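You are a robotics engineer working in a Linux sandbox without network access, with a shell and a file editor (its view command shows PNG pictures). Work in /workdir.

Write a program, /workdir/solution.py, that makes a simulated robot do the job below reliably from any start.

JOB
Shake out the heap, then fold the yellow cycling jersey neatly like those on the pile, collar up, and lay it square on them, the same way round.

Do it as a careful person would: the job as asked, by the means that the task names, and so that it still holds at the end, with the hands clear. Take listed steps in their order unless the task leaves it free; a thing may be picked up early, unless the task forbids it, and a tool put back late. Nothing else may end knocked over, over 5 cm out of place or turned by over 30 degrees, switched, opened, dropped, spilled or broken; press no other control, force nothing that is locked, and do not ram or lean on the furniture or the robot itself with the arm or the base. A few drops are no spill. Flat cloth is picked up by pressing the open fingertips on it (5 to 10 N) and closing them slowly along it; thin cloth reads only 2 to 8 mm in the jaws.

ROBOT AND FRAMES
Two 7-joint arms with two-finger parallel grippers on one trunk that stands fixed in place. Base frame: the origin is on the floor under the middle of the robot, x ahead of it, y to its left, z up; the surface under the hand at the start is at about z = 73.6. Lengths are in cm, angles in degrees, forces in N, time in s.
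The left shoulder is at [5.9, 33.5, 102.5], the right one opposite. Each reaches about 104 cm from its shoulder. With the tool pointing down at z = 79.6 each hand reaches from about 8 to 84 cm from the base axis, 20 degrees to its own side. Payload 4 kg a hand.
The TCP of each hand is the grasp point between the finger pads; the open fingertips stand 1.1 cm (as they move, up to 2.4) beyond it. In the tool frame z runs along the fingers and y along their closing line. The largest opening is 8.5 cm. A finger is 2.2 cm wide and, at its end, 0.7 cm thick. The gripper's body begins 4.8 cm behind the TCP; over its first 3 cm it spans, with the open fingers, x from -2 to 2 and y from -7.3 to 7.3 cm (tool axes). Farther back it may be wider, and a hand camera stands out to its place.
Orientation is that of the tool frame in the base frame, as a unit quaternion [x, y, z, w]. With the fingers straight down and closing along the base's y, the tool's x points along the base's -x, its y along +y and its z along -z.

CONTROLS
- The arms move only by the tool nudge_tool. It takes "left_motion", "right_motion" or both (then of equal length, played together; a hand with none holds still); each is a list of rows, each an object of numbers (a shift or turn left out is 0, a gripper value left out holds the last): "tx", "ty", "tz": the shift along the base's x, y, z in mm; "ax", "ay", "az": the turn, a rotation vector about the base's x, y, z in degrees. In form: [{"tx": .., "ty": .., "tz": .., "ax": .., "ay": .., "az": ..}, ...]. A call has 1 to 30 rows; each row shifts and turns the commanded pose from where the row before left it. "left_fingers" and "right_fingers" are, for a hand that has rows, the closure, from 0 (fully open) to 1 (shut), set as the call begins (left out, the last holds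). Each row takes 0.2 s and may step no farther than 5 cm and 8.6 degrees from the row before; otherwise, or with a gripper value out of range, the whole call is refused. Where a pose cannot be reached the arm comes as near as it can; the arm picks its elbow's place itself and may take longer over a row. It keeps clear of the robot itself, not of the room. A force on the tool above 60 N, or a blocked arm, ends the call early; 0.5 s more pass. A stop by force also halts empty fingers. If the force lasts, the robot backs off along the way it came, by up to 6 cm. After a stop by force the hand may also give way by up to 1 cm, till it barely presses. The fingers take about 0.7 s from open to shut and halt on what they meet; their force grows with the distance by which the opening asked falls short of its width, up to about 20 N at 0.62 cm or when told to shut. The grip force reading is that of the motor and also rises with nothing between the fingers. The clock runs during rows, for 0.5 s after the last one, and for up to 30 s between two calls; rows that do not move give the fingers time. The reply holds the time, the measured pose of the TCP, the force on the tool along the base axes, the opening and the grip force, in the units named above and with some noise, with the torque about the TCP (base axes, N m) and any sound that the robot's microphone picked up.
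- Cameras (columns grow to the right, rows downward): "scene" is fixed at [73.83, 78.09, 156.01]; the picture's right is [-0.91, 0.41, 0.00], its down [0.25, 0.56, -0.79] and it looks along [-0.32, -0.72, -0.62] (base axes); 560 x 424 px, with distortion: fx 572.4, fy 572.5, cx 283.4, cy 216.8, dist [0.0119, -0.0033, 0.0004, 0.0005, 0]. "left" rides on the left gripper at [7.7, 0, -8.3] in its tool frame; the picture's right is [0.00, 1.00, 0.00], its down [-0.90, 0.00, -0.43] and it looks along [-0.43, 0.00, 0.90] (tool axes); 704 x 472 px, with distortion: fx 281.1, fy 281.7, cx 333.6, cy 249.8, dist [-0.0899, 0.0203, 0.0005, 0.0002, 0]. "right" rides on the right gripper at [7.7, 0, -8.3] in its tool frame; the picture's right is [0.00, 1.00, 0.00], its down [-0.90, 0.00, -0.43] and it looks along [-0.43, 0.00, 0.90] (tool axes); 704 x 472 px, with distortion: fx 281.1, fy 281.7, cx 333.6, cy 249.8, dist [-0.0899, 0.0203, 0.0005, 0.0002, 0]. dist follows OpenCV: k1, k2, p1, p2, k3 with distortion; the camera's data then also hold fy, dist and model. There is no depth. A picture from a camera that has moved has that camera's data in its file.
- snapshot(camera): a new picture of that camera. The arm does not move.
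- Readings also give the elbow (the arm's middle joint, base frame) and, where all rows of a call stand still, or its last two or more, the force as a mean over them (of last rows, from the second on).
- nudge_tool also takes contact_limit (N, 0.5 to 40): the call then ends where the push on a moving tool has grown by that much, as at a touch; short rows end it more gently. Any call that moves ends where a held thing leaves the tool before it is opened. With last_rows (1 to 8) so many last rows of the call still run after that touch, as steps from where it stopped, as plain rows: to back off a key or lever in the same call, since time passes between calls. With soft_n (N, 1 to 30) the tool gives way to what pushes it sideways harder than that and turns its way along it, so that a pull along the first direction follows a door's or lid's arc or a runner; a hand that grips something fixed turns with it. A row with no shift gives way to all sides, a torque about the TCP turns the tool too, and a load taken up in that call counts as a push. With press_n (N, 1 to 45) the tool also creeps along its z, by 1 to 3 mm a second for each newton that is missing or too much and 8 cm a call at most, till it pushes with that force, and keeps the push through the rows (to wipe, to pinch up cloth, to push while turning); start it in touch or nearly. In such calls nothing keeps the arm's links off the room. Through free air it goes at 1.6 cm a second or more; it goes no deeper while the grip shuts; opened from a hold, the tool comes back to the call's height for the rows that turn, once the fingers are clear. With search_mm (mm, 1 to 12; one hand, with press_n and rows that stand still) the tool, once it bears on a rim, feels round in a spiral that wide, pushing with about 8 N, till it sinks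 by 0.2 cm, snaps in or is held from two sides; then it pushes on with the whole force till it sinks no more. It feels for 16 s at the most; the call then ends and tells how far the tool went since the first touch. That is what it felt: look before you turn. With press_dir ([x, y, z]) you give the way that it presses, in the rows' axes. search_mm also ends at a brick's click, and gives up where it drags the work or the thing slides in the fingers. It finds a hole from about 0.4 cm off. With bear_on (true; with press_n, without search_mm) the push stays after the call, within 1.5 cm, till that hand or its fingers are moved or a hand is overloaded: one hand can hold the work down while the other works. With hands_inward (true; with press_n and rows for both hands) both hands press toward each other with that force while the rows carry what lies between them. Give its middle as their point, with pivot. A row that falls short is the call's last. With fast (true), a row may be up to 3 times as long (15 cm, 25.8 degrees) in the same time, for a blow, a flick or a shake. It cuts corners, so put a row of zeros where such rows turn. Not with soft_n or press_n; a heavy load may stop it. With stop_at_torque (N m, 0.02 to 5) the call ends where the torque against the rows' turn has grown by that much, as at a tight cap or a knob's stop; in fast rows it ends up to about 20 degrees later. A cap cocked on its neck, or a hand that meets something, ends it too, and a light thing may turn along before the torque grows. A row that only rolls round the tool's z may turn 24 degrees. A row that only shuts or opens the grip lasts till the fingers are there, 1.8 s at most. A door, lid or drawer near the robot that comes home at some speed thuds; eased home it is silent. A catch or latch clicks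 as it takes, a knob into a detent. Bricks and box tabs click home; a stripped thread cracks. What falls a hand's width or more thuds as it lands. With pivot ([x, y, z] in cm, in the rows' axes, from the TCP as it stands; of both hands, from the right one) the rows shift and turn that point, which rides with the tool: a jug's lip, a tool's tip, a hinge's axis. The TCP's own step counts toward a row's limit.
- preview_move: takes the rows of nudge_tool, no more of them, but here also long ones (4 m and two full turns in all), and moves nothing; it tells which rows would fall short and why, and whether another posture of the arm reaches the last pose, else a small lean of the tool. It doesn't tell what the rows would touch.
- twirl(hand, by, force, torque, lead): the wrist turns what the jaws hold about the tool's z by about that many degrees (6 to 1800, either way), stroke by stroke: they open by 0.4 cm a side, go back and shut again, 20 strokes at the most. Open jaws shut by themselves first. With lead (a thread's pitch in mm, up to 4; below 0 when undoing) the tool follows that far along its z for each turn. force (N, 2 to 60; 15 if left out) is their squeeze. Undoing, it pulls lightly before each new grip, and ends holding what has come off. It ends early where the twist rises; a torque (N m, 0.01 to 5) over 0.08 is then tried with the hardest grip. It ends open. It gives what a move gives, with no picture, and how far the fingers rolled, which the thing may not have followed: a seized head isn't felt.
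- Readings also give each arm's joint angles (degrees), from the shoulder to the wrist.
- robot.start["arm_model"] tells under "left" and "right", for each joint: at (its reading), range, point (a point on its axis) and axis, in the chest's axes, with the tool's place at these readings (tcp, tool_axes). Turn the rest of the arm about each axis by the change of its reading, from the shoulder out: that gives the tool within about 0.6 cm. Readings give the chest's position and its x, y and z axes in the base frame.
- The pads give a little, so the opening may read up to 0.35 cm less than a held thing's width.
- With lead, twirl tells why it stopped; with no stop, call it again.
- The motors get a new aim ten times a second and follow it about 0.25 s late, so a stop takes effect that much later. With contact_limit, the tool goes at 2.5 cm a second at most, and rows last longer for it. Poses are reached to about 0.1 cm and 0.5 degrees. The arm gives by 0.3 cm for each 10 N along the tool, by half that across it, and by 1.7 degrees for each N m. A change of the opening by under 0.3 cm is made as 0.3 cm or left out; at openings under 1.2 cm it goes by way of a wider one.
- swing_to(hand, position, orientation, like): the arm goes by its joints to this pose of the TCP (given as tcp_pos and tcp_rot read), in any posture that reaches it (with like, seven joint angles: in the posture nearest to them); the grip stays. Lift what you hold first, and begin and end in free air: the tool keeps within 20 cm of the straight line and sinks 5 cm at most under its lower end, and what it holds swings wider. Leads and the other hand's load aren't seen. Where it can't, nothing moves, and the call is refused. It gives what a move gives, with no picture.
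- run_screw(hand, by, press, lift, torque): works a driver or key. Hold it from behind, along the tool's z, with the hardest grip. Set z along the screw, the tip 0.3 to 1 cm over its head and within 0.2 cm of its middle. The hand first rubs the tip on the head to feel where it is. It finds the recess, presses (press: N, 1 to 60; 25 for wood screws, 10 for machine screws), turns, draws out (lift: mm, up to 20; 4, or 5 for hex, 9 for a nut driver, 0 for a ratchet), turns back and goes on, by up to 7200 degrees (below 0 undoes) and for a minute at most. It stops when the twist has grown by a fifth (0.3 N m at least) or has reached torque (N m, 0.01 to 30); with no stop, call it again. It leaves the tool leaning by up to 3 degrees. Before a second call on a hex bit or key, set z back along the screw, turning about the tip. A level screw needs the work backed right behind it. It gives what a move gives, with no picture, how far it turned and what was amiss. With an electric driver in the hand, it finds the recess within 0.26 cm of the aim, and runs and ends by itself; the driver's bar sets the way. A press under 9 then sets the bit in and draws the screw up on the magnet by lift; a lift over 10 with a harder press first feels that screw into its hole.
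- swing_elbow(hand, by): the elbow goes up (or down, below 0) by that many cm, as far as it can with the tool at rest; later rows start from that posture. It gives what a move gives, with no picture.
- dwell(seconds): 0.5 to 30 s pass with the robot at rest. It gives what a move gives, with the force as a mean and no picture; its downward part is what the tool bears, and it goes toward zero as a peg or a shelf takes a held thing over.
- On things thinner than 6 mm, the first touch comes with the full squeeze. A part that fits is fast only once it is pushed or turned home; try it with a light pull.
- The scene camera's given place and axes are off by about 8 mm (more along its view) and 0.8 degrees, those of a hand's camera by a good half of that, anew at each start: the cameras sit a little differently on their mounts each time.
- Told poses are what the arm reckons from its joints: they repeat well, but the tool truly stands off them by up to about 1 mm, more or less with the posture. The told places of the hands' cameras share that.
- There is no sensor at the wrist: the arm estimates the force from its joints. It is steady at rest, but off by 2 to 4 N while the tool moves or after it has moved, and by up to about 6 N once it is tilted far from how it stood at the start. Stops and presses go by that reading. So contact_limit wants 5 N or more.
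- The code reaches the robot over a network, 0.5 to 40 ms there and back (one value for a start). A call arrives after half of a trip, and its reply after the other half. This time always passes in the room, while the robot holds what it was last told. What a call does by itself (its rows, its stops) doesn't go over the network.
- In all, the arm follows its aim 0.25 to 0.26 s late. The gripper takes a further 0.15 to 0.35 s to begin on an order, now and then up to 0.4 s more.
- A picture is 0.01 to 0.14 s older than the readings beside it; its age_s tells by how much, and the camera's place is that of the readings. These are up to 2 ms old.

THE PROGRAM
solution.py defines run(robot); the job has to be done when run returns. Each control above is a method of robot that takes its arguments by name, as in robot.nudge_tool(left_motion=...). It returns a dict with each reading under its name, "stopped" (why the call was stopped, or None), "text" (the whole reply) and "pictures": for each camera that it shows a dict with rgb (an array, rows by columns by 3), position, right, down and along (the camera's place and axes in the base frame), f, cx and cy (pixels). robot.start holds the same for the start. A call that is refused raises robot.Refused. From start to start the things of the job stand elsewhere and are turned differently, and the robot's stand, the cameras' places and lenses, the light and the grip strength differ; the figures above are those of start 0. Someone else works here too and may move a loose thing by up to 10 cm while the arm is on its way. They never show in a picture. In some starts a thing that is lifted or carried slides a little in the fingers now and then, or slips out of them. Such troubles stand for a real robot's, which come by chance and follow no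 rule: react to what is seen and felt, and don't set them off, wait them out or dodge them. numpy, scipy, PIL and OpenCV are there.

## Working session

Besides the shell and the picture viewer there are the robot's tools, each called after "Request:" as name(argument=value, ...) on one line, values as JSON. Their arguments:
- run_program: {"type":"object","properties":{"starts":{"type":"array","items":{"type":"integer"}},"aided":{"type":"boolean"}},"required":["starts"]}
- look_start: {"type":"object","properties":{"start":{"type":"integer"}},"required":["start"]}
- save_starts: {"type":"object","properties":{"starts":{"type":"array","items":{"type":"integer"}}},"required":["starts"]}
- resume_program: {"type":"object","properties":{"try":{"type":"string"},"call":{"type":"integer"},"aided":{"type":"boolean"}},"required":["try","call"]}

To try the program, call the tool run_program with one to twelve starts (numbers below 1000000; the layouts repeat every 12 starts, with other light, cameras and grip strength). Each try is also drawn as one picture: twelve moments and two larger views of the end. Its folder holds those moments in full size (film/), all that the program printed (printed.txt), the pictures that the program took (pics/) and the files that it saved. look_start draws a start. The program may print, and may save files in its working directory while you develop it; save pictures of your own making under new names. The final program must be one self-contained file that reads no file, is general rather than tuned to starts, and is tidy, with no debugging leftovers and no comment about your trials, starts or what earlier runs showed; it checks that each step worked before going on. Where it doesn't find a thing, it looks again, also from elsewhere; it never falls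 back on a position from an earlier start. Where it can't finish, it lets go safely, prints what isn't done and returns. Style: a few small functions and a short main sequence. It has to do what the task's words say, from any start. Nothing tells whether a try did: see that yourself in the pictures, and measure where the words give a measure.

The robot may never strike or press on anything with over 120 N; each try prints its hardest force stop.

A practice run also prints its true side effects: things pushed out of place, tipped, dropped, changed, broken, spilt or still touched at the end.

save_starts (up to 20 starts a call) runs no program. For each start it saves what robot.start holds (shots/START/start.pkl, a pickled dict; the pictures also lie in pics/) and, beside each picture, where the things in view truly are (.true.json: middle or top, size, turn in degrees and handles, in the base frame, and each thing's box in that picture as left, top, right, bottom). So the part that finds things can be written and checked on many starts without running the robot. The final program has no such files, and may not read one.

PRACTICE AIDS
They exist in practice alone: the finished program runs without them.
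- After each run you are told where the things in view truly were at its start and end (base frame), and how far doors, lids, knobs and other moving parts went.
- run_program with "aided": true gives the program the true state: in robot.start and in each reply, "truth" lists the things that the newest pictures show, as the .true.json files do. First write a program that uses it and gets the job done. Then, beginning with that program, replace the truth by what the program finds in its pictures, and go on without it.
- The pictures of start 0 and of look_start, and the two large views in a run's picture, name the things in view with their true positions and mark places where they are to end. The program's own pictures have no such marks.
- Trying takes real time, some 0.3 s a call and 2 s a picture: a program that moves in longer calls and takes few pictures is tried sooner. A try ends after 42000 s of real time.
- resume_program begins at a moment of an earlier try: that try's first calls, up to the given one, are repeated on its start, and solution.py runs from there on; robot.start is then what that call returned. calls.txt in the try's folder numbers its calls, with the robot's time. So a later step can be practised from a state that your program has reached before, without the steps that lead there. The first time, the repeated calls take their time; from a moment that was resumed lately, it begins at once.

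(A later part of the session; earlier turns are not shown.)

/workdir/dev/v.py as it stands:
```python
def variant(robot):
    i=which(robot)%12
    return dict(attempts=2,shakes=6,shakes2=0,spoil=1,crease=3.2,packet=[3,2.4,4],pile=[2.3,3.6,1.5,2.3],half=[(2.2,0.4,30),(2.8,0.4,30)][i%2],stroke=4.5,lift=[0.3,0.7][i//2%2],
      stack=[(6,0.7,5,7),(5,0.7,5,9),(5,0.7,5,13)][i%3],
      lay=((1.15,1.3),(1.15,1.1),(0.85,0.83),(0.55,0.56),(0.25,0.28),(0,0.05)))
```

```bash
cd /workdir/dev; mkdir -p bak21; cp p*.py v.py bak21/; cat p0_head.py p1_see.py p2_shape.py p3_arms.py
```

```text
"""Shake out a crumpled yellow jersey, fold it like those on the pile and lay it on them.

Lengths are in cm and angles in degrees, in the robot's base frame.
"""
from contextlib import suppress
from functools import partial
from itertools import combinations, product
from types import SimpleNamespace

import cv2
import numpy as np
from scipy import ndimage
from scipy.optimize import least_squares
from scipy.spatial import cKDTree
from scipy.spatial.distance import cdist
from scipy.spatial.transform import Rotation

HANDS = ("left", "right")
SIDE = {"left": 1.0, "right": -1.0}
UP = np.array([0.0, 0.0, 1.0])

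UPPER_ARM, FOREARM, WRIST_TO_TCP = 42.1, 31.4, 31.0
SHOULDER = {hand: np.array([5.9, 33.5 * SIDE[hand], 102.5]) for hand in HANDS}
CAMERA_AT, VIEW_TILT = np.array([7.7, 0.0, -8.3]), 9.0
CAMERA_AXES = np.array([[0.0, 1.0, 0.0], [-0.9, 0.0, -0.43], [-0.43, 0.0, 0.9]])
FULL_OPENING, HELD_ABOVE_TIPS = 8.5, 1.8
PINCH_FORCE, TAUT_FORCE = 8.0, 4.5
SWING_ROOM, NEAREST_WORK, FARTHEST_WORK = 19.0, 30.5, 86.0
ROUGH_TABLE_HEIGHT, ROUGH_PILE_HEIGHT = 74.0, 3.5
MOST_ATTEMPTS, MOST_SHAKES = 6, 12

CELL = 0.25
MAP_X, MAP_Y = np.arange(115, 10, -CELL), np.arange(115, -85, -CELL)
MAP = np.stack(np.meshgrid(MAP_X, MAP_Y, indexing="ij"), -1)


class Setback(Exception):
    """A step did not work; the jersey has to be looked at anew."""


class Unfinished(Exception):
    """The job cannot be finished."""


# ---------------------------------------------------------------- plane geometry

def norm(v):
    return np.linalg.norm(v, axis=-1)


def unit(v):
    v = np.asarray(v, float)
    return v / np.maximum(norm(v), 1e-9)[..., None]


def direction(angle):
    return np.stack([np.cos(np.radians(angle)), np.sin(np.radians(angle))], -1)


def bearing(v):
    return np.degrees(np.arctan2(v[..., 1], v[..., 0]))


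def wrap(angle, period=360.0):
    return (angle + period / 2) % period - period / 2


class Frame:
    """A place and heading on the table."""

    def __init__(self, origin, angle):
        self.origin, self.angle = np.asarray(origin, float), wrap(float(angle))
        self.axes = direction(np.array([angle, angle + 90.0]))

    def world(self, points):
        return self.origin + np.asarray(points, float) @ self.axes

    def local(self, points):
        return (np.asarray(points, float) - self.origin) @ self.axes.T


# ---------------------------------------------------------------- pictures to maps

def take_picture(reply, hand):
    """A hand camera's picture with its pose and lens."""
    shot = reply["pictures"][hand]
    return SimpleNamespace(
        hand=hand, rgb=np.asarray(shot["rgb"], np.uint8), position=np.asarray(shot["position"], float),
        axes=np.array([shot["right"], shot["down"], shot["along"]], float),
        focal=np.array([shot["f"], shot.get("fy", shot["f"])]), centre=np.array([shot["cx"], shot["cy"]]),
        dist=shot.get("dist", np.zeros(5)))


def project(picture, points, mount):
    """Pixels of points in space; mount holds the camera's shift and turn from its told pose."""
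    local = (points - picture.position) @ picture.axes.T - mount[:3]
    local = local @ Rotation.from_rotvec(mount[3:], degrees=True).as_matrix()
    flat = np.clip(local[..., :2] / np.maximum(local[..., 2:], 1e-3), -3, 3)
    k1, k2, p1, p2, k3 = picture.dist
    r2 = (flat ** 2).sum(-1, keepdims=True)
    gain = 1 + r2 * (k1 + r2 * (k2 + r2 * k3)) + 2 * (flat @ [p2, p1])[..., None]
    return (flat * gain + r2 * [p2, p1]) * picture.focal + picture.centre


def disc(radius):
    return cv2.getStructuringElement(cv2.MORPH_ELLIPSE, (2 * round(radius / CELL) + 1,) * 2)


def grow(mask, radius):
    """The mask widened by radius, or narrowed if that is negative."""
    change = cv2.dilate if radius > 0 else cv2.erode
    return change(mask.astype(np.uint8), disc(abs(radius))) > 0


def area(mask):
    return mask.sum() * CELL ** 2


def blobs(mask, least):
    """The connected parts of at least that area, largest first."""
    labels, _ = ndimage.label(mask)
    sizes = np.bincount(labels.ravel())[1:] * CELL ** 2
    return [labels == i + 1 for i in np.argsort(-sizes) if sizes[i] >= least]


def outline(mask, spacing=0.5):
    """Evenly spaced points round the mask, counter-clockwise."""
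    rings, _ = cv2.findContours(mask.astype(np.uint8), cv2.RETR_EXTERNAL, cv2.CHAIN_APPROX_NONE)
    ring = max(rings, key=len)[:, 0]
    points = ndimage.gaussian_filter1d(MAP[ring[:, 1], ring[:, 0]], 1.2, axis=0, mode="wrap")
    run = np.r_[0, np.cumsum(norm(np.diff(points, axis=0)))]
    return np.column_stack([np.interp(np.arange(0, run[-1], spacing), run, p) for p in points.T])


def top_view(picture, height, mount):
    """The picture as a map of the plane at that height: colours, what is in sight, cloth, print."""
    points = np.dstack([MAP, np.full(MAP.shape[:2], height)])
    pixels = project(picture, points, mount).astype(np.float32)
    rgb = cv2.remap(picture.rgb, pixels, None, cv2.INTER_LINEAR, borderMode=cv2.BORDER_REPLICATE)
    rays = (points - picture.position) @ picture.axes.T @ CAMERA_AXES
    at_jaws = CAMERA_AT + rays * ((CAMERA_AT[0] - 1.1) / np.maximum(-rays[..., :1], 1e-6))
    hidden = (at_jaws[..., 2] < 2.3) & ((abs(at_jaws[..., 1]) > 3.0) | (at_jaws[..., 2] < -2.6))
    seen = ((pixels > 1) & (pixels < np.array(picture.rgb.shape[1::-1]) - 2)).all(-1) & ~hidden
    rgb = cv2.GaussianBlur(rgb.astype(np.float32), (0, 0), 0.7) + 1
    cloth, ink, table = find_yellow(rgb, seen)
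    return SimpleNamespace(rgb=rgb, seen=seen, cloth=cloth, ink=ink, table=table)


def spread_over(values, mask, width):
    """The values inside the mask, smoothed and continued over the whole map."""
    weighted = np.dstack([values * mask[..., None], mask]).astype(np.float32)
    small = cv2.resize(weighted, None, fx=CELL, fy=CELL, interpolation=cv2.INTER_AREA)
    small = sum(cv2.GaussianBlur(small, (0, 0), width * 3 ** i) * 0.02 ** i for i in range(3))
    return cv2.resize(small[..., :-1] / (small[..., -1:] + 1e-12), mask.shape[::-1])


def solid(mask):
    """The mask without gaps, holes and specks."""
    mask = sum(blobs(mask, 3), np.zeros_like(mask))
    mask = ndimage.binary_fill_holes(grow(grow(mask, 0.5), -0.5))
    return sum(blobs(grow(grow(mask, -0.5), 0.5), 12), np.zeros_like(mask))


def brightest_yellow(rgb, seen):
    """The strongly yellow parts, cut at the level that gives them the sharpest rim."""
    red, green, blue = np.moveaxis(rgb, -1, 0)
    score = np.maximum(green - blue, 0) ** 2 / np.maximum(red, green)
    slope, inner = ndimage.gaussian_gradient_magnitude(score, 1.0), grow(seen, -1)
    masks = [solid(seen & (score > level)) for level in np.percentile(score[seen], 99.5) * np.arange(0.3, 0.85, 0.05)]
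    rims = [mask & inner & ~grow(mask, -CELL) for mask in masks]
    sharp = np.array([slope[rim].sum() / (rim.sum() + 1) for rim in rims])
    return masks[np.argmax(sharp >= 0.9 * sharp.max())]


def find_yellow(rgb, seen):
    """Masks of the cloth, of the grey print on it and of the table round it."""
    red, green, blue = np.moveaxis(rgb, -1, 0)
    colour = np.dstack([1 - blue / green, green / red, np.log(green)])
    sure = cloth = brightest_yellow(rgb, seen)
    ink = table = np.zeros_like(seen)
    for _ in range(2):
        clear = seen & ~grow(cloth, 1.5)
        around = clear & (ndimage.distance_transform_edt(~cloth) * CELL < 8)
        if not grow(cloth, -1).any() or not around.any():
            break
        table = clear & (abs(colour - np.median(colour[around], 0)) < [0.2, 0.1, 0.8]).all(-1)
        change = colour - spread_over(colour, table, 3)
        table &= (abs(change) < [0.1, 0.06, 0.6]).all(-1)
        change = colour - spread_over(colour, table, 3)
        usual = np.median(colour[cloth], 0)
        ink = seen & grow(grow(cloth, 2), -3) & (colour[..., 0] < 0.7 * usual[0]) & (colour[..., 2] < usual[2] - 0.1)
        inside, outside = change[grow(cloth & ~ink, -0.5)], change[around & table]
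        gap = inside.mean(0) - outside.mean(0)
        weights = np.linalg.solve(np.cov(inside.T) + np.cov(outside.T) + np.diag([2e-4, 4e-4, 2e-2]), gap)
        likeness = (change - outside.mean(0)) @ weights / (gap @ weights)
        glare = (change[..., 2] > max(0.3, 0.7 * gap[2])) & (change[..., 0] > -0.05) & (green - blue > 50)
        cloth = solid(seen & grow(sure, 6) & ((likeness > 0.5) | ink | glare))
        cloth = ndimage.binary_propagation(cloth & sure, mask=cloth)
    return cloth, ink & cloth, table


# ---------------------------------------------------------------- shapes on the map

def prints(ink):
    """The patches that a print covers."""
    return blobs(ndimage.binary_fill_holes(grow(ink, 0.75)), 50)


def find_print(ink, mask):
    """The middle of the print on that cloth, whole or not, or None."""
    return next((MAP[patch].mean(0) for patch in prints(ink & grow(mask, -0.5))), None)


def find_emblem(view, near=None):
    """The middle of the round print if all of it is in sight, else None."""
    best = None
    for patch in prints(view.ink):
        ring = outline(grow(grow(patch, -3), 3) if grow(patch, -3).any() else patch)
        middle = ring.mean(0)
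        radii = norm(ring - middle)
        if radii.std() < 0.06 * radii.mean() and view.seen[grow(patch, 0.5)].all():
            if near is None or norm(middle - near) < (12 if best is None else norm(best - near)):
                best = middle
    return best


def fit_rectangle(mask, angle=None):
    """Frame and size of the rectangle along the middles of the mask's sides, its x nearest to angle."""
    ring = outline(mask, CELL)
    middle, _, turn = cv2.minAreaRect(ring.astype(np.float32))
    frame = Frame(middle, turn if angle is None else angle + wrap(turn - angle, 90))
    size = np.ptp(frame.local(ring), axis=0)
    for _ in range(3):
        points, places, slopes, weights = frame.local(ring), np.zeros((2, 2)), [], []
        for axis, end in product((0, 1), (0, 1)):
            side = points[((points[:, axis] > 0) == end) & (abs(points[:, 1 - axis]) < 0.4 * size[1 - axis])]
            if len(side) < 4:
                return frame, size
            places[axis, end] = np.median(side[:, axis])
            slopes.append(np.polyfit(side[:, 1 - axis], side[:, axis], 1)[0] * (2 * axis - 1))
            weights.append(size[1 - axis] ** 3)
        size = places[:, 1] - places[:, 0]
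        frame = Frame(frame.world(places.mean(1)), frame.angle + np.degrees(np.average(slopes, weights=weights)))
    return frame, size


def sticks_out(mask):
    """How far any part stands beyond the mask's own rectangle."""
    frame, size = fit_rectangle(mask)
    return (abs(frame.local(outline(mask))) - size / 2).max()


def box_mask(frame, size, margin=0.0):
    return (abs(frame.local(MAP)) < np.asarray(size) / 2 + margin).all(-1)


def find_tips(mask, radius, bluntest=160):
    """The outline's corners: place, the way into the cloth and index on the outline."""
    ring, cells = outline(mask), MAP[::2, ::2][mask[::2, ::2]]
    near = cKDTree(cells).query_ball_point(ring, radius)
    angles = np.array([len(n) for n in near]) * (2 * CELL) ** 2 / (np.pi * radius ** 2) * 360
    angles = ndimage.gaussian_filter1d(angles, 1.0, mode="wrap")
    peaks = np.flatnonzero((angles == ndimage.minimum_filter1d(angles, 17, mode="wrap")) & (angles < bluntest))
    return [SimpleNamespace(at=ring[i], inward=unit(cells[near[i]].mean(0) - ring[i]), index=i) for i in peaks]


def find_limb(mask, allowed):
    """The end of the largest part that sticks out of a heap, if possible in the allowed area, as a tip."""
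    depth = ndimage.distance_transform_edt(mask) * CELL
    core = depth > 0.75 * depth.max()
    beyond = ndimage.distance_transform_edt(~core) * CELL - 0.75 * depth.max()
    limb = max(blobs(mask & allowed & (beyond > 0), 0) or [mask], key=lambda part: beyond[part].sum())
    middle = MAP[limb].mean(0)
    inward = unit(MAP[core][norm(MAP[core] - middle).argmin()] - middle)
    return SimpleNamespace(at=middle + inward * ((MAP[limb] - middle) @ inward).min(), inward=inward)


def find_hem(mask, width):
    """The straight end between two parallel sides, as a frame whose x points out of the cloth, or None."""
    ring, best, least = outline(mask), None, 1.0
    for a, b in product(find_tips(mask, 4, bluntest=168), repeat=2):
        span, count = norm(b.at - a.at), (b.index - a.index) % len(ring)
        if abs(span - width) > 0.17 * width or count > len(ring) - 60:
            continue
        frame = Frame((a.at + b.at) / 2, bearing(b.at - a.at) - 90)
        points = frame.local(np.roll(ring, -a.index, 0))
        left, right = points[count:count + 30, 1], points[:-31:-1, 1]
        flaw = max(abs(points[:count, 0]).max() / 2.5, abs(left - right - span - 1.5).max() / 6, abs(left + right).max() / 12)
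        if flaw < least:
            best, least = frame, flaw
    return best


def rim(ring, axis, side, across):
    """The outline's last coordinate along an axis toward one side, where the other coordinate is `across`."""
    off = abs(ring[:, 1 - axis] - across)
    return side * (side * ring[off < off.min() + 0.75, axis]).max()


def find_neck(ring):
    """The middle between the collar's two points, which span the largest notch at the outline's -x end."""
    end = ring[:, 0].min()
    hull = cv2.convexHull(ring[ring[:, 0] < end + 5].astype(np.float32))[:, 0].astype(float)
    middles = (hull + np.roll(hull, 1, 0)) / 2
    return middles[np.argmax(cdist(middles, ring).min(1) * norm(middles - hull) * (middles[:, 0] < end + 2.2))]


def measure_body(mask, angle, creased=()):
    """The jersey's frame (on the hem, x away from the neck), its outline in that frame and its length.

    The axis runs from the neck along the sides that are creased already, or else through the middle of the hem.
    """
    ring, body = outline(mask), Frame([0, 0], angle)
    for _ in range(3):
        neck = Frame(body.world(find_neck(body.local(ring))), body.angle)
        points = neck.local(ring)
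        length = max(rim(points, 0, 1, 0), 1)
        places = np.linspace(0.15, 0.93, 16) * length
        sides = {side: np.array([rim(points, 1, side, place) for place in places]) for side in (1, -1)}
        slopes = [np.polyfit(places, sides[side], 1)[0] for side in creased] or ((sides[1] + sides[-1]) / 2 / places)[-6:]
        angle = neck.angle + np.degrees(np.arctan(np.mean(slopes)))
        body = Frame(neck.origin + length * direction(angle), angle)
    return body, body.local(ring), length


def find_near_edge(views):
    """The table's edge next to the robot, as a frame whose x points across the table."""
    points = []
    for view in views:
        top = grow(grow(view.table | grow(view.cloth, 2), -1.5), 1.5)
        points.append(MAP[top & np.roll(grow(view.seen, -0.5) & ~top, -1, 0)])
    points, angles, steps = np.vstack(points), np.arange(-30, 30, 0.5), np.arange(10, 60, 0.25)
    votes = np.array([np.histogram(points @ direction(angle), steps)[0] for angle in angles], float)
    i, j = np.unravel_index(ndimage.gaussian_filter1d(votes, 2).argmax(), votes.shape)
    return Frame(steps[j] * direction(angles[i]), angles[i])


def calibrate(pictures, emblem):
    """Both cameras' mount errors and the emblem's place in space, from many pictures of it."""
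    mounts = {hand: np.zeros(6) for hand in HANDS}
    for _ in range(2):
        sightings = []
        for picture in pictures:
            middle = find_emblem(top_view(picture, emblem[2], mounts[picture.hand]), emblem[:2])
            if middle is not None:
                sightings.append((picture, project(picture, np.r_[middle, emblem[2]], mounts[picture.hand])))

        def errors(x):
            mount = dict(zip(HANDS, x[:12].reshape(2, 6)))
            misses = [(project(picture, x[12:], mount[picture.hand]) - pixel) / 0.5 for picture, pixel in sightings]
            return np.concatenate([x[:12] / 0.35, (x[12:] - emblem) / 5, *misses])

        fit = least_squares(errors, np.r_[np.zeros(12), emblem], loss="soft_l1", f_scale=3)
        mounts, emblem = dict(zip(HANDS, fit.x[:12].reshape(2, 6))), fit.x[12:]
    return mounts, emblem, len(sightings) >= 5 and abs(fit.fun).max() < 6


# ---------------------------------------------------------------- arms

def tool(yaw, tilt=(0.0, 0.0)):
    """The hand pointing down with its camera toward yaw, then tilted to point along tilt (degrees in x, y)."""
    tilt = np.asarray(tilt, float)
    tip = Rotation.from_rotvec(np.stack([tilt[..., 1], -tilt[..., 0], 0 * tilt[..., 0]], -1), degrees=True)
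    return tip * Rotation.from_rotvec(np.multiply.outer(yaw, UP), degrees=True) * Rotation.from_quat([1, 0, 0, 0])


def slope(rotation):
    """How far the hand leans from pointing straight down."""
    return np.degrees(np.arcsin(norm(rotation.apply(UP)[:2])))


def heading(hand, point):
    return bearing(np.asarray(point)[..., :2] - SHOULDER[hand][:2])


def fingertip(opening):
    """How far the fingertips stand beyond the TCP."""
    return 2.4 + 5.7 * (np.cos(np.arcsin(opening / 11.4 - 0.105)) - 0.9945)


def drop(rotation, opening):
    """How far the lowest corner of the fingertips lies below the TCP."""
    return abs(rotation.inv().apply(UP)) @ [1.1, opening / 2 + 0.7, fingertip(opening)]


def posture(hand, position, rotation):
    """Elbow-up joint angles for tool poses, points along the arm, and the wrist's place from the shoulder."""
    position = np.atleast_2d(position)
    wrist = position - rotation.apply([0, 0, WRIST_TO_TCP])
    out = wrist - SHOULDER[hand]
    span, swing = np.clip(norm(out), 20, UPPER_ARM + FOREARM - 0.1), bearing(out)
    bend = np.degrees(np.arccos((span ** 2 - UPPER_ARM ** 2 - FOREARM ** 2) / (2 * UPPER_ARM * FOREARM)))
    rise = np.arccos((span ** 2 + UPPER_ARM ** 2 - FOREARM ** 2) / (2 * UPPER_ARM * span))
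    dip = np.degrees(np.arctan2(norm(out[:, :2]), out[:, 2]) - rise)
    elbow = SHOULDER[hand] + Rotation.from_euler("ZY", np.c_[swing, dip], degrees=True).apply(UPPER_ARM * UP)
    forearm = Rotation.from_euler("ZY", np.c_[swing, dip + bend], degrees=True)
    roll, pitch, twist = (forearm.inv() * rotation * Rotation.from_quat([0, 0, 1, 0])).as_euler("ZYZ", degrees=True).T
    joints = np.c_[-SIDE[hand] * swing, dip, 0 * dip, bend, SIDE[hand] * roll, pitch, SIDE[hand] * twist]
    links = ((position, wrist), (wrist, elbow), (elbow, SHOULDER[hand]))
    body = [a + (b - a) * share for a, b in links for share in (0.25, 0.5, 0.75, 1.0)]
    body += [position + rotation.apply(part) for part in ([5.5, 0, -8.5], [4, 0, -17])]
    return joints, np.stack(body, 1), out


def strain(joints, out):
    """How far postures lie beyond what the arm does with ease."""
    def over(value, limit):
        return np.maximum(value - limit, 0)
    return (6 * over(norm(out), 68) + 40 * over(norm(out), 71.5) + 5 * over(33, norm(out)) + 40 * over(27, norm(out))
            + 4 * over(17, norm(out[:, :2])) + 4 * over(joints[:, 5], 110) + 4 * over(abs(joints[:, 6]), 155))


def choose_poses(options):
    """From each hand's (positions, rotations, costs), the cheapest station that keeps the arms apart, its indices and cost."""
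    costs, bodies, picks = [], [], []
    for hand in HANDS:
        positions, rotations, cost = options.get(hand, (*parked()[hand], 0.0))
        joints, body, out = posture(hand, positions, rotations)
        cost = cost + strain(joints, out)
        keep = np.argsort(cost)[:70]
        costs.append(cost[keep])
        bodies.append(body[keep].astype(np.float32))
        picks.append(keep)
    gaps = cdist(*(body.reshape(-1, 3) for body in bodies)).reshape(bodies[0].shape[:2] + bodies[1].shape[:2])
    total = costs[0][:, None] + costs[1] + 20 * np.maximum(13 - gaps.min((1, 3)), 0)
    best = np.unravel_index(total.argmin(), total.shape)
    picks = {hand: keep[i] for hand, keep, i in zip(HANDS, picks, best) if hand in options}
    return {hand: (options[hand][0][i], options[hand][1][i]) for hand, i in picks.items()}, picks, total.min()


def shifted(station, shift):
    return {hand: (position + shift, rotation) for hand, (position, rotation) in station.items()}


def gap(station):
    """How near the two arms come to each other."""
    return cdist(*(posture(hand, *station[hand])[1][0] for hand in HANDS)).min()


def parted(station):
    """The station with each hand moved to its own side till the arms have room to swing."""
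    for shift in range(0, 20, 2):
        apart = {hand: (position + [0, shift * SIDE[hand], 0], rotation) for hand, (position, rotation) in station.items()}
        if gap(apart) > SWING_ROOM:
            break
    return apart


def raised(sideways, lean, ahead=40.0):
    """A station high over the table."""
    return {hand: (np.array([ahead, sideways * SIDE[hand], 130.0]), tool(0, (lean, 0))) for hand in HANDS}


def parked():
    return raised(56, 12, 32)


def row(shift=(0, 0, 0), turn=(0, 0, 0)):
    return dict(zip(("tx", "ty", "tz", "ax", "ay", "az"), np.r_[10.0 * np.asarray(shift), turn].tolist()))


class Arms:
    """Both arms; a station is a dict that gives some hands a pose (position, rotation)."""

    def __init__(self, robot):
        self.robot, self.state = robot, dict(robot.start)
        self.aim = {hand: self.pose(hand) for hand in HANDS}

    def call(self, control, **arguments):
        reply = getattr(self.robot, control)(**arguments)
        self.state.update(reply)
        return reply

    def pose(self, hand):
        return np.array(self.state[hand + "_tcp_pos"], float), Rotation.from_quat(self.state[hand + "_tcp_rot"])

    def is_shut(self, hand):
        return self.state[hand + "_gripper_width"] < 2.0

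    def holds(self, hand, least=0.1):
        return self.is_shut(hand) and self.state[hand + "_gripper_width"] > least

    def picture(self, hand):
        self.call("snapshot", camera=hand)
        return take_picture(self.state, hand)

    def follow(self, stations, step=4.8, opening=None, **options):
        """Go through the stations in straight lines; returns why the move was stopped, if it was."""
        rows = {hand: [] for hand in stations[0]}
        for station in stations:
            legs = {hand: (position - self.aim[hand][0], (rotation * self.aim[hand][1].inv()).as_rotvec(degrees=True))
                    for hand, (position, rotation) in station.items()}
            count = int(max(1, *(np.ceil(max(norm(shift) / step, norm(turn) / 8)) for shift, turn in legs.values())))
            for hand, (shift, turn) in legs.items():
                rows[hand] += [row(shift / count, turn / count)] * count
            self.aim.update(station)
        if opening is not None:
            options.update({hand + "_fingers": float(1 - opening / FULL_OPENING) for hand in rows})
        stopped = None
        while any(rows.values()) and not stopped:
            motions = {hand + "_motion": part[:30] for hand, part in rows.items()}
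            stopped = self.call("nudge_tool", **motions, **options)["stopped"]
            rows = {hand: part[30:] for hand, part in rows.items()}
        aim_lost = stopped or "press_n" in options
        if not aim_lost and not all(self.is_at(hand, *self.aim[hand]) for hand in rows):
            self.call("dwell", seconds=1.5)
        for hand in rows:
            if aim_lost or not self.is_at(hand, *self.aim[hand]):
                self.aim[hand] = self.pose(hand)
        return stopped

    def shifted(self, hands, shift=(0, 0, 0)):
        return shifted({hand: self.aim[hand] for hand in hands}, shift)

    def is_at(self, hand, position, rotation):
        at, turned = self.pose(hand)
        return norm(at - position) < 1 and np.degrees((turned * rotation.inv()).magnitude()) < 4

    def swing(self, hand, position, rotation):
        """Swing one empty hand to a pose with its elbow up; tells whether it got there."""
        try:
            if not self.is_at(hand, position, rotation):
                self.call("swing_to", hand=hand, position=position.tolist(), orientation=rotation.as_quat().tolist(),
                          like=posture(hand, position, rotation)[0][0].tolist())
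                self.aim[hand] = self.pose(hand)
        except self.robot.Refused:
            return False
        return self.is_at(hand, position, rotation)

    def travel(self, station):
        """Bring empty hands as near to a station in free air as leaves them room; a hand with no place in it is parked."""
        station = parted({**parked(), **station})
        if gap(self.aim) < SWING_ROOM:
            self.follow([parted(self.aim)])
        room = {hand: gap({**self.aim, hand: station[hand]}) for hand in HANDS}
        order = sorted(HANDS, key=room.get, reverse=True)
        if room[order[0]] < 16 or not all(self.swing(hand, *station[hand]) for hand in order):
            for goal, hand in product((parked(), station), order[::-1]):
                self.swing(hand, *goal[hand])
        if not all(self.is_at(hand, *station[hand]) for hand in HANDS) and self.follow([station]):
            raise Setback("the hands could not get to their places")
```

```bash
cd /workdir/dev; cat p4_scene.py p5_carry.py p6_spread.py
```

```text
# ---------------------------------------------------------------- looking round

def eye_pose(hand, target, height, short, turn=0.0):
    """A pose whose camera sees the target past the fingers, from that far above and about `short` before it."""
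    way, ranges = heading(hand, target), np.arange(30.0, 90.0)
    pitches = np.degrees(np.arctan2(norm(target[:2] - SHOULDER[hand][:2]) - ranges, height))
    rotations = tool(way + turn, VIEW_TILT * direction(way + turn) + np.outer(pitches, direction(way)))
    cameras = np.c_[SHOULDER[hand][:2] + np.outer(ranges, direction(way)), np.full(len(ranges), target[2] + height)]
    positions = cameras - rotations.apply(CAMERA_AT)
    joints, _, out = posture(hand, positions, rotations)
    best = np.argmin(abs(ranges + short - norm(target[:2] - SHOULDER[hand][:2])) + strain(joints, out))
    return positions[best], rotations[best]


class Scene:
    """What is known of the table and the pile, and the means to look at the jersey."""

    def __init__(self, arms):
        self.arms = arms
        self.mounts = {hand: np.zeros(6) for hand in HANDS}
        self.height = ROUGH_TABLE_HEIGHT
        self.edge = self.bare = self.side = None
        self.pile = self.size = self.emblem = self.jersey_at = None

    def view(self, picture, above):
        return top_view(picture, self.height + above, self.mounts[picture.hand])

    def survey(self):
        """Find the table, the pile and the heap, feel the table's height and measure the pile."""
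        pictures = [take_picture(self.arms.state, hand) for hand in HANDS]
        for sideways, lean in ((32, 12), (14, 30), (48, 25)):
            self.arms.travel(raised(sideways, lean))
            pictures += [self.arms.picture(hand) for hand in HANDS]
            if self.find_things(pictures):
                break
        else:
            raise Unfinished("the heap and the pile were not both found")
        self.feel_table()
        for higher in (0, 4, 8):
            if self.calibrate_on_pile(higher):
                break
        if not self.measure_pile():
            raise Unfinished("the pile could not be measured")

    def find_things(self, pictures):
        """Tell the pile, the heap and the bare table apart; returns whether all are in the pictures."""
        tops = [self.view(picture, ROUGH_PILE_HEIGHT) for picture in pictures[-2:]]
        things = [grow(core, 3.5) for core in blobs(grow(agreed(tops), -3.5), 12)]
        emblems = [middle for middle in map(find_emblem, tops) if middle is not None]
        piles = [thing for thing in things if any(norm(MAP[thing] - middle).min() < 1 for middle in emblems)]
        if len(things) < 2 or not piles:
            return False
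        pile = max(piles, key=lambda thing: area(thing) / np.prod(cv2.minAreaRect(np.float32(outline(thing)))[1]))
        heap = next(thing for thing in things if thing is not pile)
        self.pile, self.size = fit_rectangle(pile)
        self.emblem = np.r_[min(emblems, key=lambda middle: norm(middle - self.pile.origin)), self.height]
        self.jersey_at = MAP[heap].mean(0)
        level = [self.view(picture, 0) for picture in pictures]
        self.edge = find_near_edge(level)
        self.side = np.sign((self.jersey_at - self.pile.origin) @ self.edge.axes[1])
        votes = sum(view.table * 1.0 - (view.seen & ~view.table & ~grow(view.cloth, 4)) for view in level)
        free = ((votes > 0) | grow(heap | pile, 6)) & (self.edge.local(MAP)[..., 0] > 0)
        self.bare = ~sum(blobs(grow(grow(~free, -0.25), 0.25), 6), grow(heap | pile, 4))
        return grow(self.bare, -9).any()

    def feel_table(self):
        spots = MAP[grow(self.bare, -9)]
        hand = HANDS[int(self.jersey_at[1] < self.pile.origin[1])]
        spot = spots[np.argmin(norm(spots - self.jersey_at) + 2 * abs(norm(spots - SHOULDER[hand][:2]) - 50))]
        rotation = tool(heading(hand, spot))
        self.arms.travel({hand: (np.r_[spot, self.height + 18], rotation)})
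        self.arms.follow([{hand: (np.r_[spot, self.height + 5], rotation)}], opening=FULL_OPENING)
        self.arms.follow([{hand: (np.r_[spot, self.height - 3], rotation)}], contact_limit=6)
        self.arms.follow([self.arms.shifted([hand])] * 3, press_n=7)
        self.height = self.arms.pose(hand)[0][2] - fingertip(FULL_OPENING)
        self.arms.follow([self.arms.shifted([hand], 18 * UP)])

    def calibrate_on_pile(self, higher):
        """Look at the pile's emblem from several sides, which shows its height and how the cameras are mounted."""
        pictures, target = [], np.r_[self.pile.origin, self.height]
        for hand in sorted(HANDS, key=lambda hand: -norm(target - SHOULDER[hand])):
            for height, short, turn in ((56, 28, 0), (42, 20, -65), (42, 20, 65), (42, 0, 0)):
                self.arms.travel({hand: eye_pose(hand, target, height + higher, short, turn)})
                pictures.append(self.arms.picture(hand))
        self.emblem[2] = self.height + ROUGH_PILE_HEIGHT
        mounts, emblem, agrees = calibrate(pictures, self.emblem)
        if agrees:
            self.mounts, self.emblem = mounts, emblem
        return agrees

    def view_pile(self, above, higher=0):
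        """The pile from straight above, mapped at that height over its top, and the cloth that is of one piece with it."""
        target = np.r_[self.pile.origin, self.height]
        hand = min(HANDS, key=lambda hand: norm(target - SHOULDER[hand]))
        self.arms.travel({hand: eye_pose(hand, target, 42 + higher, 0)})
        view = self.view(self.arms.picture(hand), self.emblem[2] - self.height + above)
        return view, ndimage.binary_propagation(view.cloth & box_mask(self.pile, self.size, -5), mask=view.cloth)

    def measure_pile(self):
        """Find the pile's size and frame, x toward the collar; tells whether its top was in sight."""
        for higher in (0, 7, 14):
            view, pile = self.view_pile(-1, higher)
            middle = find_emblem(view, self.emblem[:2])
            if middle is not None and pile.any():
                self.emblem[:2], pile = middle, pile & box_mask(self.pile, self.size, 3.5)
                self.pile, self.size = fit_rectangle(pile, bearing(MAP[pile].mean(0) - middle))
                return True
        return False

    def track_pile(self, pictures):
        """Follow the pile by its emblem, in case someone has moved it."""
        picture = min(pictures, key=lambda picture: norm(picture.position[:2] - self.emblem[:2]))
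        middle = find_emblem(self.view(picture, self.emblem[2] - self.height), self.emblem[:2])
        if middle is not None and norm(middle - self.emblem[:2]) > 4:
            self.pile = Frame(self.pile.origin + middle - self.emblem[:2], self.pile.angle)
            self.emblem[:2] = middle

    def look(self, above=0.7):
        """The jersey on the table as both hand cameras see it, mapped at that height."""
        for attempt in range(4):
            self.arms.follow([self.arms.shifted(HANDS)], opening=FULL_OPENING)
            self.arms.travel({hand: eye_pose(hand, np.r_[self.jersey_at, self.height], 58, 28) for hand in HANDS})
            pictures = [self.arms.picture(hand) for hand in HANDS]
            self.track_pile(pictures)
            sight = self.find_jersey(pictures, above)
            if sight is None:
                self.jersey_at = self.edge.world([30, 25 * (attempt - 1)])
                continue
            self.jersey_at = MAP[sight.mask].mean(0)
            if sight.whole or attempt > 1:
                return sight
        raise Setback("the jersey is not to be seen on the table")

    def find_jersey(self, pictures, above):
        views = [self.view(picture, above) for picture in pictures]
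        elsewhere = ~box_mask(self.pile, self.size, 2) & (self.edge.local(MAP)[..., 0] > -4)
        parts = blobs(grow(grow(agreed(views) & elsewhere, -0.75), 0.75), 100)
        if not parts:
            return None
        seen, cloth, ink = np.any([(view.seen, view.cloth, view.ink) for view in views], 0)
        return SimpleNamespace(mask=parts[0], bulk=cloth, whole=seen[grow(parts[0], 1)].all(), emblem=find_print(ink, parts[0]))

    def is_clear(self, points):
        """Whether fingers can be set down there: on the table and away from the pile."""
        return (self.edge.local(points)[..., 0] > 1) & (abs(self.pile.local(points)) > self.size / 2 + 3.8).any(-1)


def agreed(views):
    """Where all the views that see a place find cloth."""
    return np.any([view.cloth for view in views], 0) & np.all([view.cloth | ~view.seen for view in views], 0)


# ---------------------------------------------------------------- pinching and carrying cloth

TILTS = np.array([tilt for tilt in product(np.arange(-72.0, 73, 6), repeat=2) if np.hypot(*tilt) <= 75])


def grip(at, closing, path, slack=1.5, dip=0.0, hinge=(0.0, 0.0)):
    """A pinch at a place on the table, the jaws closing along a bearing, and the way to carry it.

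    The path lists (place of the fingertips, turn of the cloth so far, wished tilt of the hand).
    Each degree that the jaws close off the bearing costs `slack`; `dip` lowers the finger that closes
    along it; and the hand keeps the lean that it has along the direction `hinge`.
    """
    return SimpleNamespace(at=np.asarray(at, float), closing=closing, path=path, slack=slack, dip=dip, hinge=np.array(hinge))


def pinch_options(hand, hold, opening):
    """Poses that put both open fingertips on the cloth, with their costs; their yaws; the fingers' edge that touches."""
    off, flip, lean = np.array(list(product(np.arange(-90, 90, 10), (0, 180), np.arange(-20, 56, 5)))).T
    yaw = hold.closing + 90 + off + flip
    dip = tool(0, hold.dip * direction(hold.closing + off)) * tool(0).inv()
    rotations = dip * tool(yaw, lean[:, None] * direction(yaw))
    touching = np.c_[-np.clip(lean / 20, -1.1, 1.1), 0 * lean, fingertip(opening) + 0 * lean]
    positions = hold.at - rotations.apply(touching) + (opening / 2 + 0.7) * np.sin(np.radians(hold.dip)) * UP
    twist = wrap(yaw - heading(hand, hold.at))
    twists = np.array([twist + turn - heading(hand, place) + heading(hand, hold.at) for place, turn, _ in hold.path])
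    twist = np.maximum(abs(twists).max(0), abs(twist))
    camera_under = np.maximum(-(direction(yaw) * hold.path[-1][2]).sum(-1), 0)
    cost = hold.slack * abs(off) + abs(lean) + 0.05 * twist + 3 * np.maximum(twist - 135, 0) + 0.3 * camera_under
    return (positions, rotations, cost), yaw, touching[:, 0]


def carry_options(hold, stop, pinched, yaw, edge):
    """Poses that bring the held cloth to a stop of its path, the fingertips no lower than that, with their costs."""
    place, turn, wish = stop
    rotations, lean = tool(yaw + turn, TILTS), pinched.apply(UP)[:2] @ hold.hinge
    positions = place - rotations.apply([edge, 0, fingertip(0)])
    positions[:, :2] += HELD_ABOVE_TIPS * np.outer(rotations.apply(UP)[:, :2] @ hold.hinge - lean, hold.hinge)
    positions[:, 2] = place[2] + drop(rotations, 0)
    low = hold.at[2] + 5.5 - (positions + rotations.apply(CAMERA_AT))[:, 2]
    return positions, rotations, 0.5 * norm(TILTS - wish - hold.hinge * np.degrees(lean)) + 30 * np.maximum(low, 0)


def plan_for(holds, opening):
    """The stations that carry out each hand's grip, the pinch first, and what they cost."""
    options, yaws, edges = {}, {}, {}
    for hand, hold in holds.items():
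        options[hand], yaws[hand], edges[hand] = pinch_options(hand, hold, opening)
    start, picks, cost = choose_poses(options)
    steps = [choose_poses({hand: carry_options(holds[hand], stop, start[hand][1], yaws[hand][picks[hand]], edges[hand][picks[hand]])
                           for hand, stop in zip(holds, stops)})
             for stops in zip(*(hold.path for hold in holds.values()))]
    return SimpleNamespace(stations=[start] + [step[0] for step in steps], cost=cost + max(step[2] for step in steps),
                           hands=list(holds), holds=holds, opening=opening)


def plan(grips, opening=4.5):
    """The easiest way to share the grips between the hands."""
    return min((plan_for(dict(zip(hands, grips)), opening) for hands in (HANDS, HANDS[::-1])), key=lambda way: way.cost)


def has_moved(scene, sight, hand, at):
    """Whether the hovering hand sees the jersey elsewhere than it lay."""
    view = scene.view(scene.arms.picture(hand), 0.7)
    gone = view.table & grow(sight.mask, -1.5)
    come = view.cloth & ~grow(sight.bulk, 3) & (norm(MAP - at[:2]) < 9)
    return area((gone | come) & scene.is_clear(MAP)) > 15


def pinch(scene, way, sight, hover=12.0, thickness=0.6, least=0.1):
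    """Press the open fingertips on the cloth and close them; tells whether all the hands hold it."""
    arms, start, press = scene.arms, way.stations[0], {"press_n": PINCH_FORCE, "press_dir": [0, 0, -1]}
    arms.travel(shifted(start, hover * UP))
    if sight and any(has_moved(scene, sight, hand, hold.at) for hand, hold in way.holds.items()):
        return False
    stopped = arms.follow([shifted(start, (thickness + height) * UP) for height in (6, 4, 2, 0.8, 0)], opening=way.opening)
    for _ in range(3):
        stopped = stopped or arms.follow([arms.shifted(way.hands)] * 4, **press)
        if all(arms.state[hand + "_ft_force"][2] > 0.7 * PINCH_FORCE for hand in way.hands):
            break
    stopped = stopped or arms.follow([arms.shifted(way.hands)], opening=0, **press)
    if not stopped and all(arms.holds(hand, least) for hand in way.hands):
        return True
    let_go(arms, way.hands)
    return False


def carry(arms, stations, **options):
    """Take the cloth through the stations, raising the elbows if they hold each other up, and see that it is still held."""
    stopped = arms.follow(stations, **options)
    if not stopped and any(norm(arms.aim[hand][0] - position) > 2 for hand, (position, _) in stations[-1].items()):
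        for hand in stations[-1]:
            with suppress(arms.robot.Refused):
                arms.call("swing_elbow", hand=hand, by=15)
        stopped = arms.follow(stations[-1:], step=3)
    if stopped or not all(arms.holds(hand) for hand in stations[-1]):
        raise Setback(stopped or "the cloth slipped out of the jaws")


def pull_taut(arms, hand, span):
    """Draw one hand away from the other, to that span or till the cloth pulls, and ease off; returns the hand's shift."""
    start = arms.aim[hand][0]
    away = SIDE[hand] * (arms.aim["left"][0] - arms.aim["right"][0])
    arms.follow([arms.shifted([hand], np.clip(span - norm(away), 1, 10) * unit(away))], contact_limit=TAUT_FORCE)
    carry(arms, [{**arms.shifted(HANDS), **arms.shifted([hand], -2 * unit(away))}])
    return arms.aim[hand][0] - start


def shake(arms, hands):
    """Jerk the hanging cloth down and up so that its folds fall out."""
    carry(arms, [arms.shifted(hands, -5 * UP), arms.shifted(hands)] * 3, step=15, fast=True)


def let_go(arms, hands, opening=4.5):
    """Open the jaws and draw the hands off the cloth."""
    arms.follow([arms.shifted(hands)], opening=opening)
    clear = {hand: (arms.aim[hand][0] - arms.aim[hand][1].apply(4 * UP), arms.aim[hand][1]) for hand in hands}
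    arms.follow([clear, shifted(clear, 9 * UP)])


def stroke_over(arms, way, opening=2.5):
    """Open the jaws and stroke the edge that stood in them over, the lower fingertips no deeper than they were."""
    level = {hand: (position + (drop(rotation, opening) - drop(rotation, 0) + VAR["lift"] * slope(rotation) / 35) * UP, rotation)
             for hand, (position, rotation) in arms.aim.items()}
    arms.follow([arms.shifted(HANDS)], opening=opening)
    arms.follow([level, shifted(level, np.r_[way, 0])], step=2)


# ---------------------------------------------------------------- shaking out and spreading

NEXT_SHAKE = {"one end": "both ends", "both ends": "sleeves", "sleeves": "one edge", "one edge": "low corners",
              "hem": "low corners"}


def work_place(scene):
    """Where the jersey is to lie for folding, beside the pile: the collar's middle, x toward the hem."""
    pile = scene.edge.local(MAP[box_mask(scene.pile, scene.size)])[:, 1]
    ahead = scene.edge.local([scene.edge.origin[0] + 20, 0])[1]
    across = scene.side * max((scene.side * pile).max() + 1.2 * scene.size[1] + 4, scene.side * ahead)
    places = (Frame(scene.edge.world([along, across]), scene.edge.angle) for along in range(3, 60))
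    shoulders = [shoulder[:2] for shoulder in SHOULDER.values()]
    return next(place for place in places if cdist(place.world([[2, 10], [2, -10]]), shoulders).min() > NEAREST_WORK)


def hanging_stops(scene, start, end, length, extra, early):
    """(Place, share of the turn, height) to lift cloth of that length, shake it and trail it along end's x.

    `early` is the share of the way to the place of shaking that is made before the cloth hangs free.
    """
    run = length + extra
    top = scene.edge.world(np.maximum(scene.edge.local(end.world([-run, 0])), [8, -np.inf]))
    rise = ((early / 5, 0.4 * length), (early, length), (1, length + 8))
    lay = ((run, length + 3), (run - 14, length - 4), ((run - 14) / 2, (length - 3) / 2), (2, 3.2), (0.8, 2), (0, 1.2))
    return ([(start + share * (top - start), share, height) for share, height in rise]
            + [(end.world([-left, 0]), 1, height) for left, height in lay])


def hang_and_lay(scene, way, sight, span=None, **options):
    """Pinch, lift, shake, trail the jersey onto the table and let go; returns where the pinched places end."""
    if not pinch(scene, way, sight, **options):
        return None
    arms, stations = scene.arms, way.stations
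    carry(arms, stations[1:4])
    if span:
        outer = HANDS[int(scene.side < 0)]
        gain = pull_taut(arms, outer, span)
        stations = [{**station, **shifted({outer: station[outer]}, gain)} for station in stations]
    shake(arms, way.hands)
    carry(arms, stations[4:])
    let_go(arms, way.hands)
    scene.jersey_at = np.mean([hold.path[-4][0][:2] for hold in way.holds.values()], 0)
    return [stations[-1][hand][0][:2] for hand in way.hands]


def draw_out(scene, sight, at, inward, **options):
    """Shake the jersey by one place and trail it along the table toward the pile, which brings its far ends out."""
    place = work_place(scene)
    end = Frame(place.world([17, -17 * scene.side]), place.angle - 90 * scene.side)
    turn = wrap(end.angle - bearing(inward), 180)
    path = [(np.r_[point, scene.height + height], share * turn, 0)
            for point, share, height in hanging_stops(scene, at[:2], end, 2.3 * scene.size[0], 15, 0.1)]
    return hang_and_lay(scene, plan([grip(at, bearing(inward) + 90, path, 0.2)]), sight, hover=17, **options)


def inside(tip):
    return tip.at + 2.5 * tip.inward


def draw_out_by(scene, sight, tip):
    return draw_out(scene, sight, np.r_[inside(tip), scene.height], tip.inward)


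def two_hand_way(scene, points, closings, end, length, opening=4.5, period=180):
    """Carry two points to either side of the frame `end`, trailing along its x; period 360 puts the first on its left."""
    middle = Frame((points[0] + points[1]) / 2, 0)
    turn = wrap(end.angle + 90 - bearing(points[0] - points[1]), period)
    grips = []
    for point, closing in zip(points, closings):
        path = [(np.r_[Frame(at, share * turn).world(middle.local(point)), scene.height + height], share * turn, 0)
                for at, share, height in hanging_stops(scene, middle.origin, end, length, 8, 0.5)]
        grips.append(grip(np.r_[point, scene.height], closing, path, 0.2))
    return plan(grips, opening)


def open_out(scene, sight, tips, span):
    """Shake the jersey by two tips, held at most that far apart, and trail it toward the robot."""
    place, room = work_place(scene), max(norm(tips[0].at - tips[1].at) / 2 - scene.size[1], 0)
    end = Frame(place.world([5, scene.side * room]), place.angle + 180)
    points, closings = [inside(tip) for tip in tips], [bearing(tip.inward) + 90 for tip in tips]
    return hang_and_lay(scene, two_hand_way(scene, points, closings, end, 1.55 * scene.size[0]), sight, span)


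def lay_by_hem(scene, sight, hem):
    """Shake the jersey by its hem corners and trail it away from the robot, so the collar lies nearest."""
    place, length, ring = work_place(scene), 2.1 * scene.size[0] - 3, hem.local(outline(sight.mask))
    points = hem.world([[-2.2, rim(ring, 1, side, -2.2) - side * 2.6] for side in (1, -1)])
    end = Frame(place.world([length, 0]), place.angle)
    return hang_and_lay(scene, two_hand_way(scene, points, [hem.angle + 90] * 2, end, length, 3.0, 360), sight, least=0.18)


def lies_flat(scene, sight, hem):
    """Whether the whole body lies spread out, from the collar to both corners of the hem."""
    body, ring, length = measure_body(sight.mask, hem.angle)
    trunk = box_mask(Frame(body.world([-0.42 * length, 0]), body.angle), [0.84 * length, 1.45 * scene.size[1]], -2)
    middle = box_mask(Frame(body.world([-0.48 * length, 0]), body.angle), [0.96 * length, scene.size[1]], -2)
    end, waist = (rim(ring, 1, 1, along) - rim(ring, 1, -1, along) for along in (-2, -0.4 * length))
    return (area((trunk | middle) & ~sight.mask) < 3 and abs(length - 2.1 * scene.size[0]) < 3
            and 1.55 * scene.size[1] < waist < end + 3.2
            and abs(ring[ring[:, 0] > -length / 2, 1]).max() < 0.95 * scene.size[1])


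def lies_ready(scene, hem):
    """Whether the hem lies where it should for folding."""
    place = work_place(scene)
    return abs(wrap(hem.angle - place.angle)) < 20 and norm(hem.origin - place.world([2 * scene.size[0], 0])) < 8


def corner_tip(tips, frame, side):
    """The tip that lies farthest toward -x and that side of a frame."""
    return max(tips, key=lambda tip: frame.local(tip.at) @ [-0.5, side])


def next_pair(by, tips, held, middle):
    """The two tips to shake by, given where the last shake was let go and the middle of the cloth.

    The two ends are mostly a sleeve and a hem corner. Below them the other sleeve hangs lowest, nearer to that corner.
    Where a hem corner hung there instead, the tip that was held nearer to it is the other one.
    """
    if by == "both ends":
        return max(combinations(tips, 2), key=lambda pair: norm(pair[0].at - pair[1].at))
    lines = (Frame(held[0], bearing(held[1] - held[0]) + turn) for turn in (90, -90))
    line = min(lines, key=lambda line: line.local(middle)[0])
    if by == "low corners":
        return [corner_tip(tips, line, side) for side in (1, -1)]
    lowest = corner_tip(tips, line, 0)
    kept = (max if by == "sleeves" else min)(held, key=lambda point: norm(point - lowest.at))
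    return lowest, min(tips, key=lambda tip: norm(tip.at - kept) - 0.8 * norm(tip.at - lowest.at))


def shake_again(scene, sight, hem, flat, last, held):
    """Shake the jersey by what the last shake has brought out; returns by what, and where that now lies."""
    tips = [tip for part in blobs(sight.mask & scene.is_clear(MAP), 50) for tip in find_tips(part, 5)]
    if tips and flat and sight.emblem is not None:
        return "one end", draw_out_by(scene, sight, corner_tip(tips, hem, scene.side))
    if flat or hem and last not in (None, "one end", "hem") and abs(wrap(hem.angle - scene.edge.angle)) < 60:
        return "hem", lay_by_hem(scene, sight, hem)
    if len(tips) > 1 and last in NEXT_SHAKE:
        pair = next_pair(NEXT_SHAKE[last], tips, held, MAP[sight.mask].mean(0))
        if norm(pair[0].at - pair[1].at) > 0.8 * scene.size[0]:
            return NEXT_SHAKE[last], open_out(scene, sight, pair, scene.size[1] * (2.3 if last == "both ends" else 2.55))
    if tips and area(sight.mask) > 1.6 * scene.size.prod():
        return "one end", draw_out_by(scene, sight, corner_tip(tips, scene.edge, -scene.side))
    return "one end", draw_out_by(scene, sight, find_limb(sight.mask, scene.is_clear(MAP)))


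def spread(scene):
    """Shake the jersey out until it lies flat on its front beside the pile, the collar nearest."""
    last, held, missed = None, None, False
    for shakes_left in range(VAR.get("shakes", MOST_SHAKES), -1, -1):
        sight = scene.look()
        hem = find_hem(sight.mask, 1.6 * scene.size[1])
        flat = last == "hem" and hem and lies_flat(scene, sight, hem)
        if flat and sight.emblem is None and lies_ready(scene, hem):
            return sight
        if shakes_left:
            by, places = shake_again(scene, sight, hem, flat, last, held)
            last, held = (by, places) if places else (None if missed else last, held)
            missed = not places
    raise Setback("the jersey would not lie flat")
```

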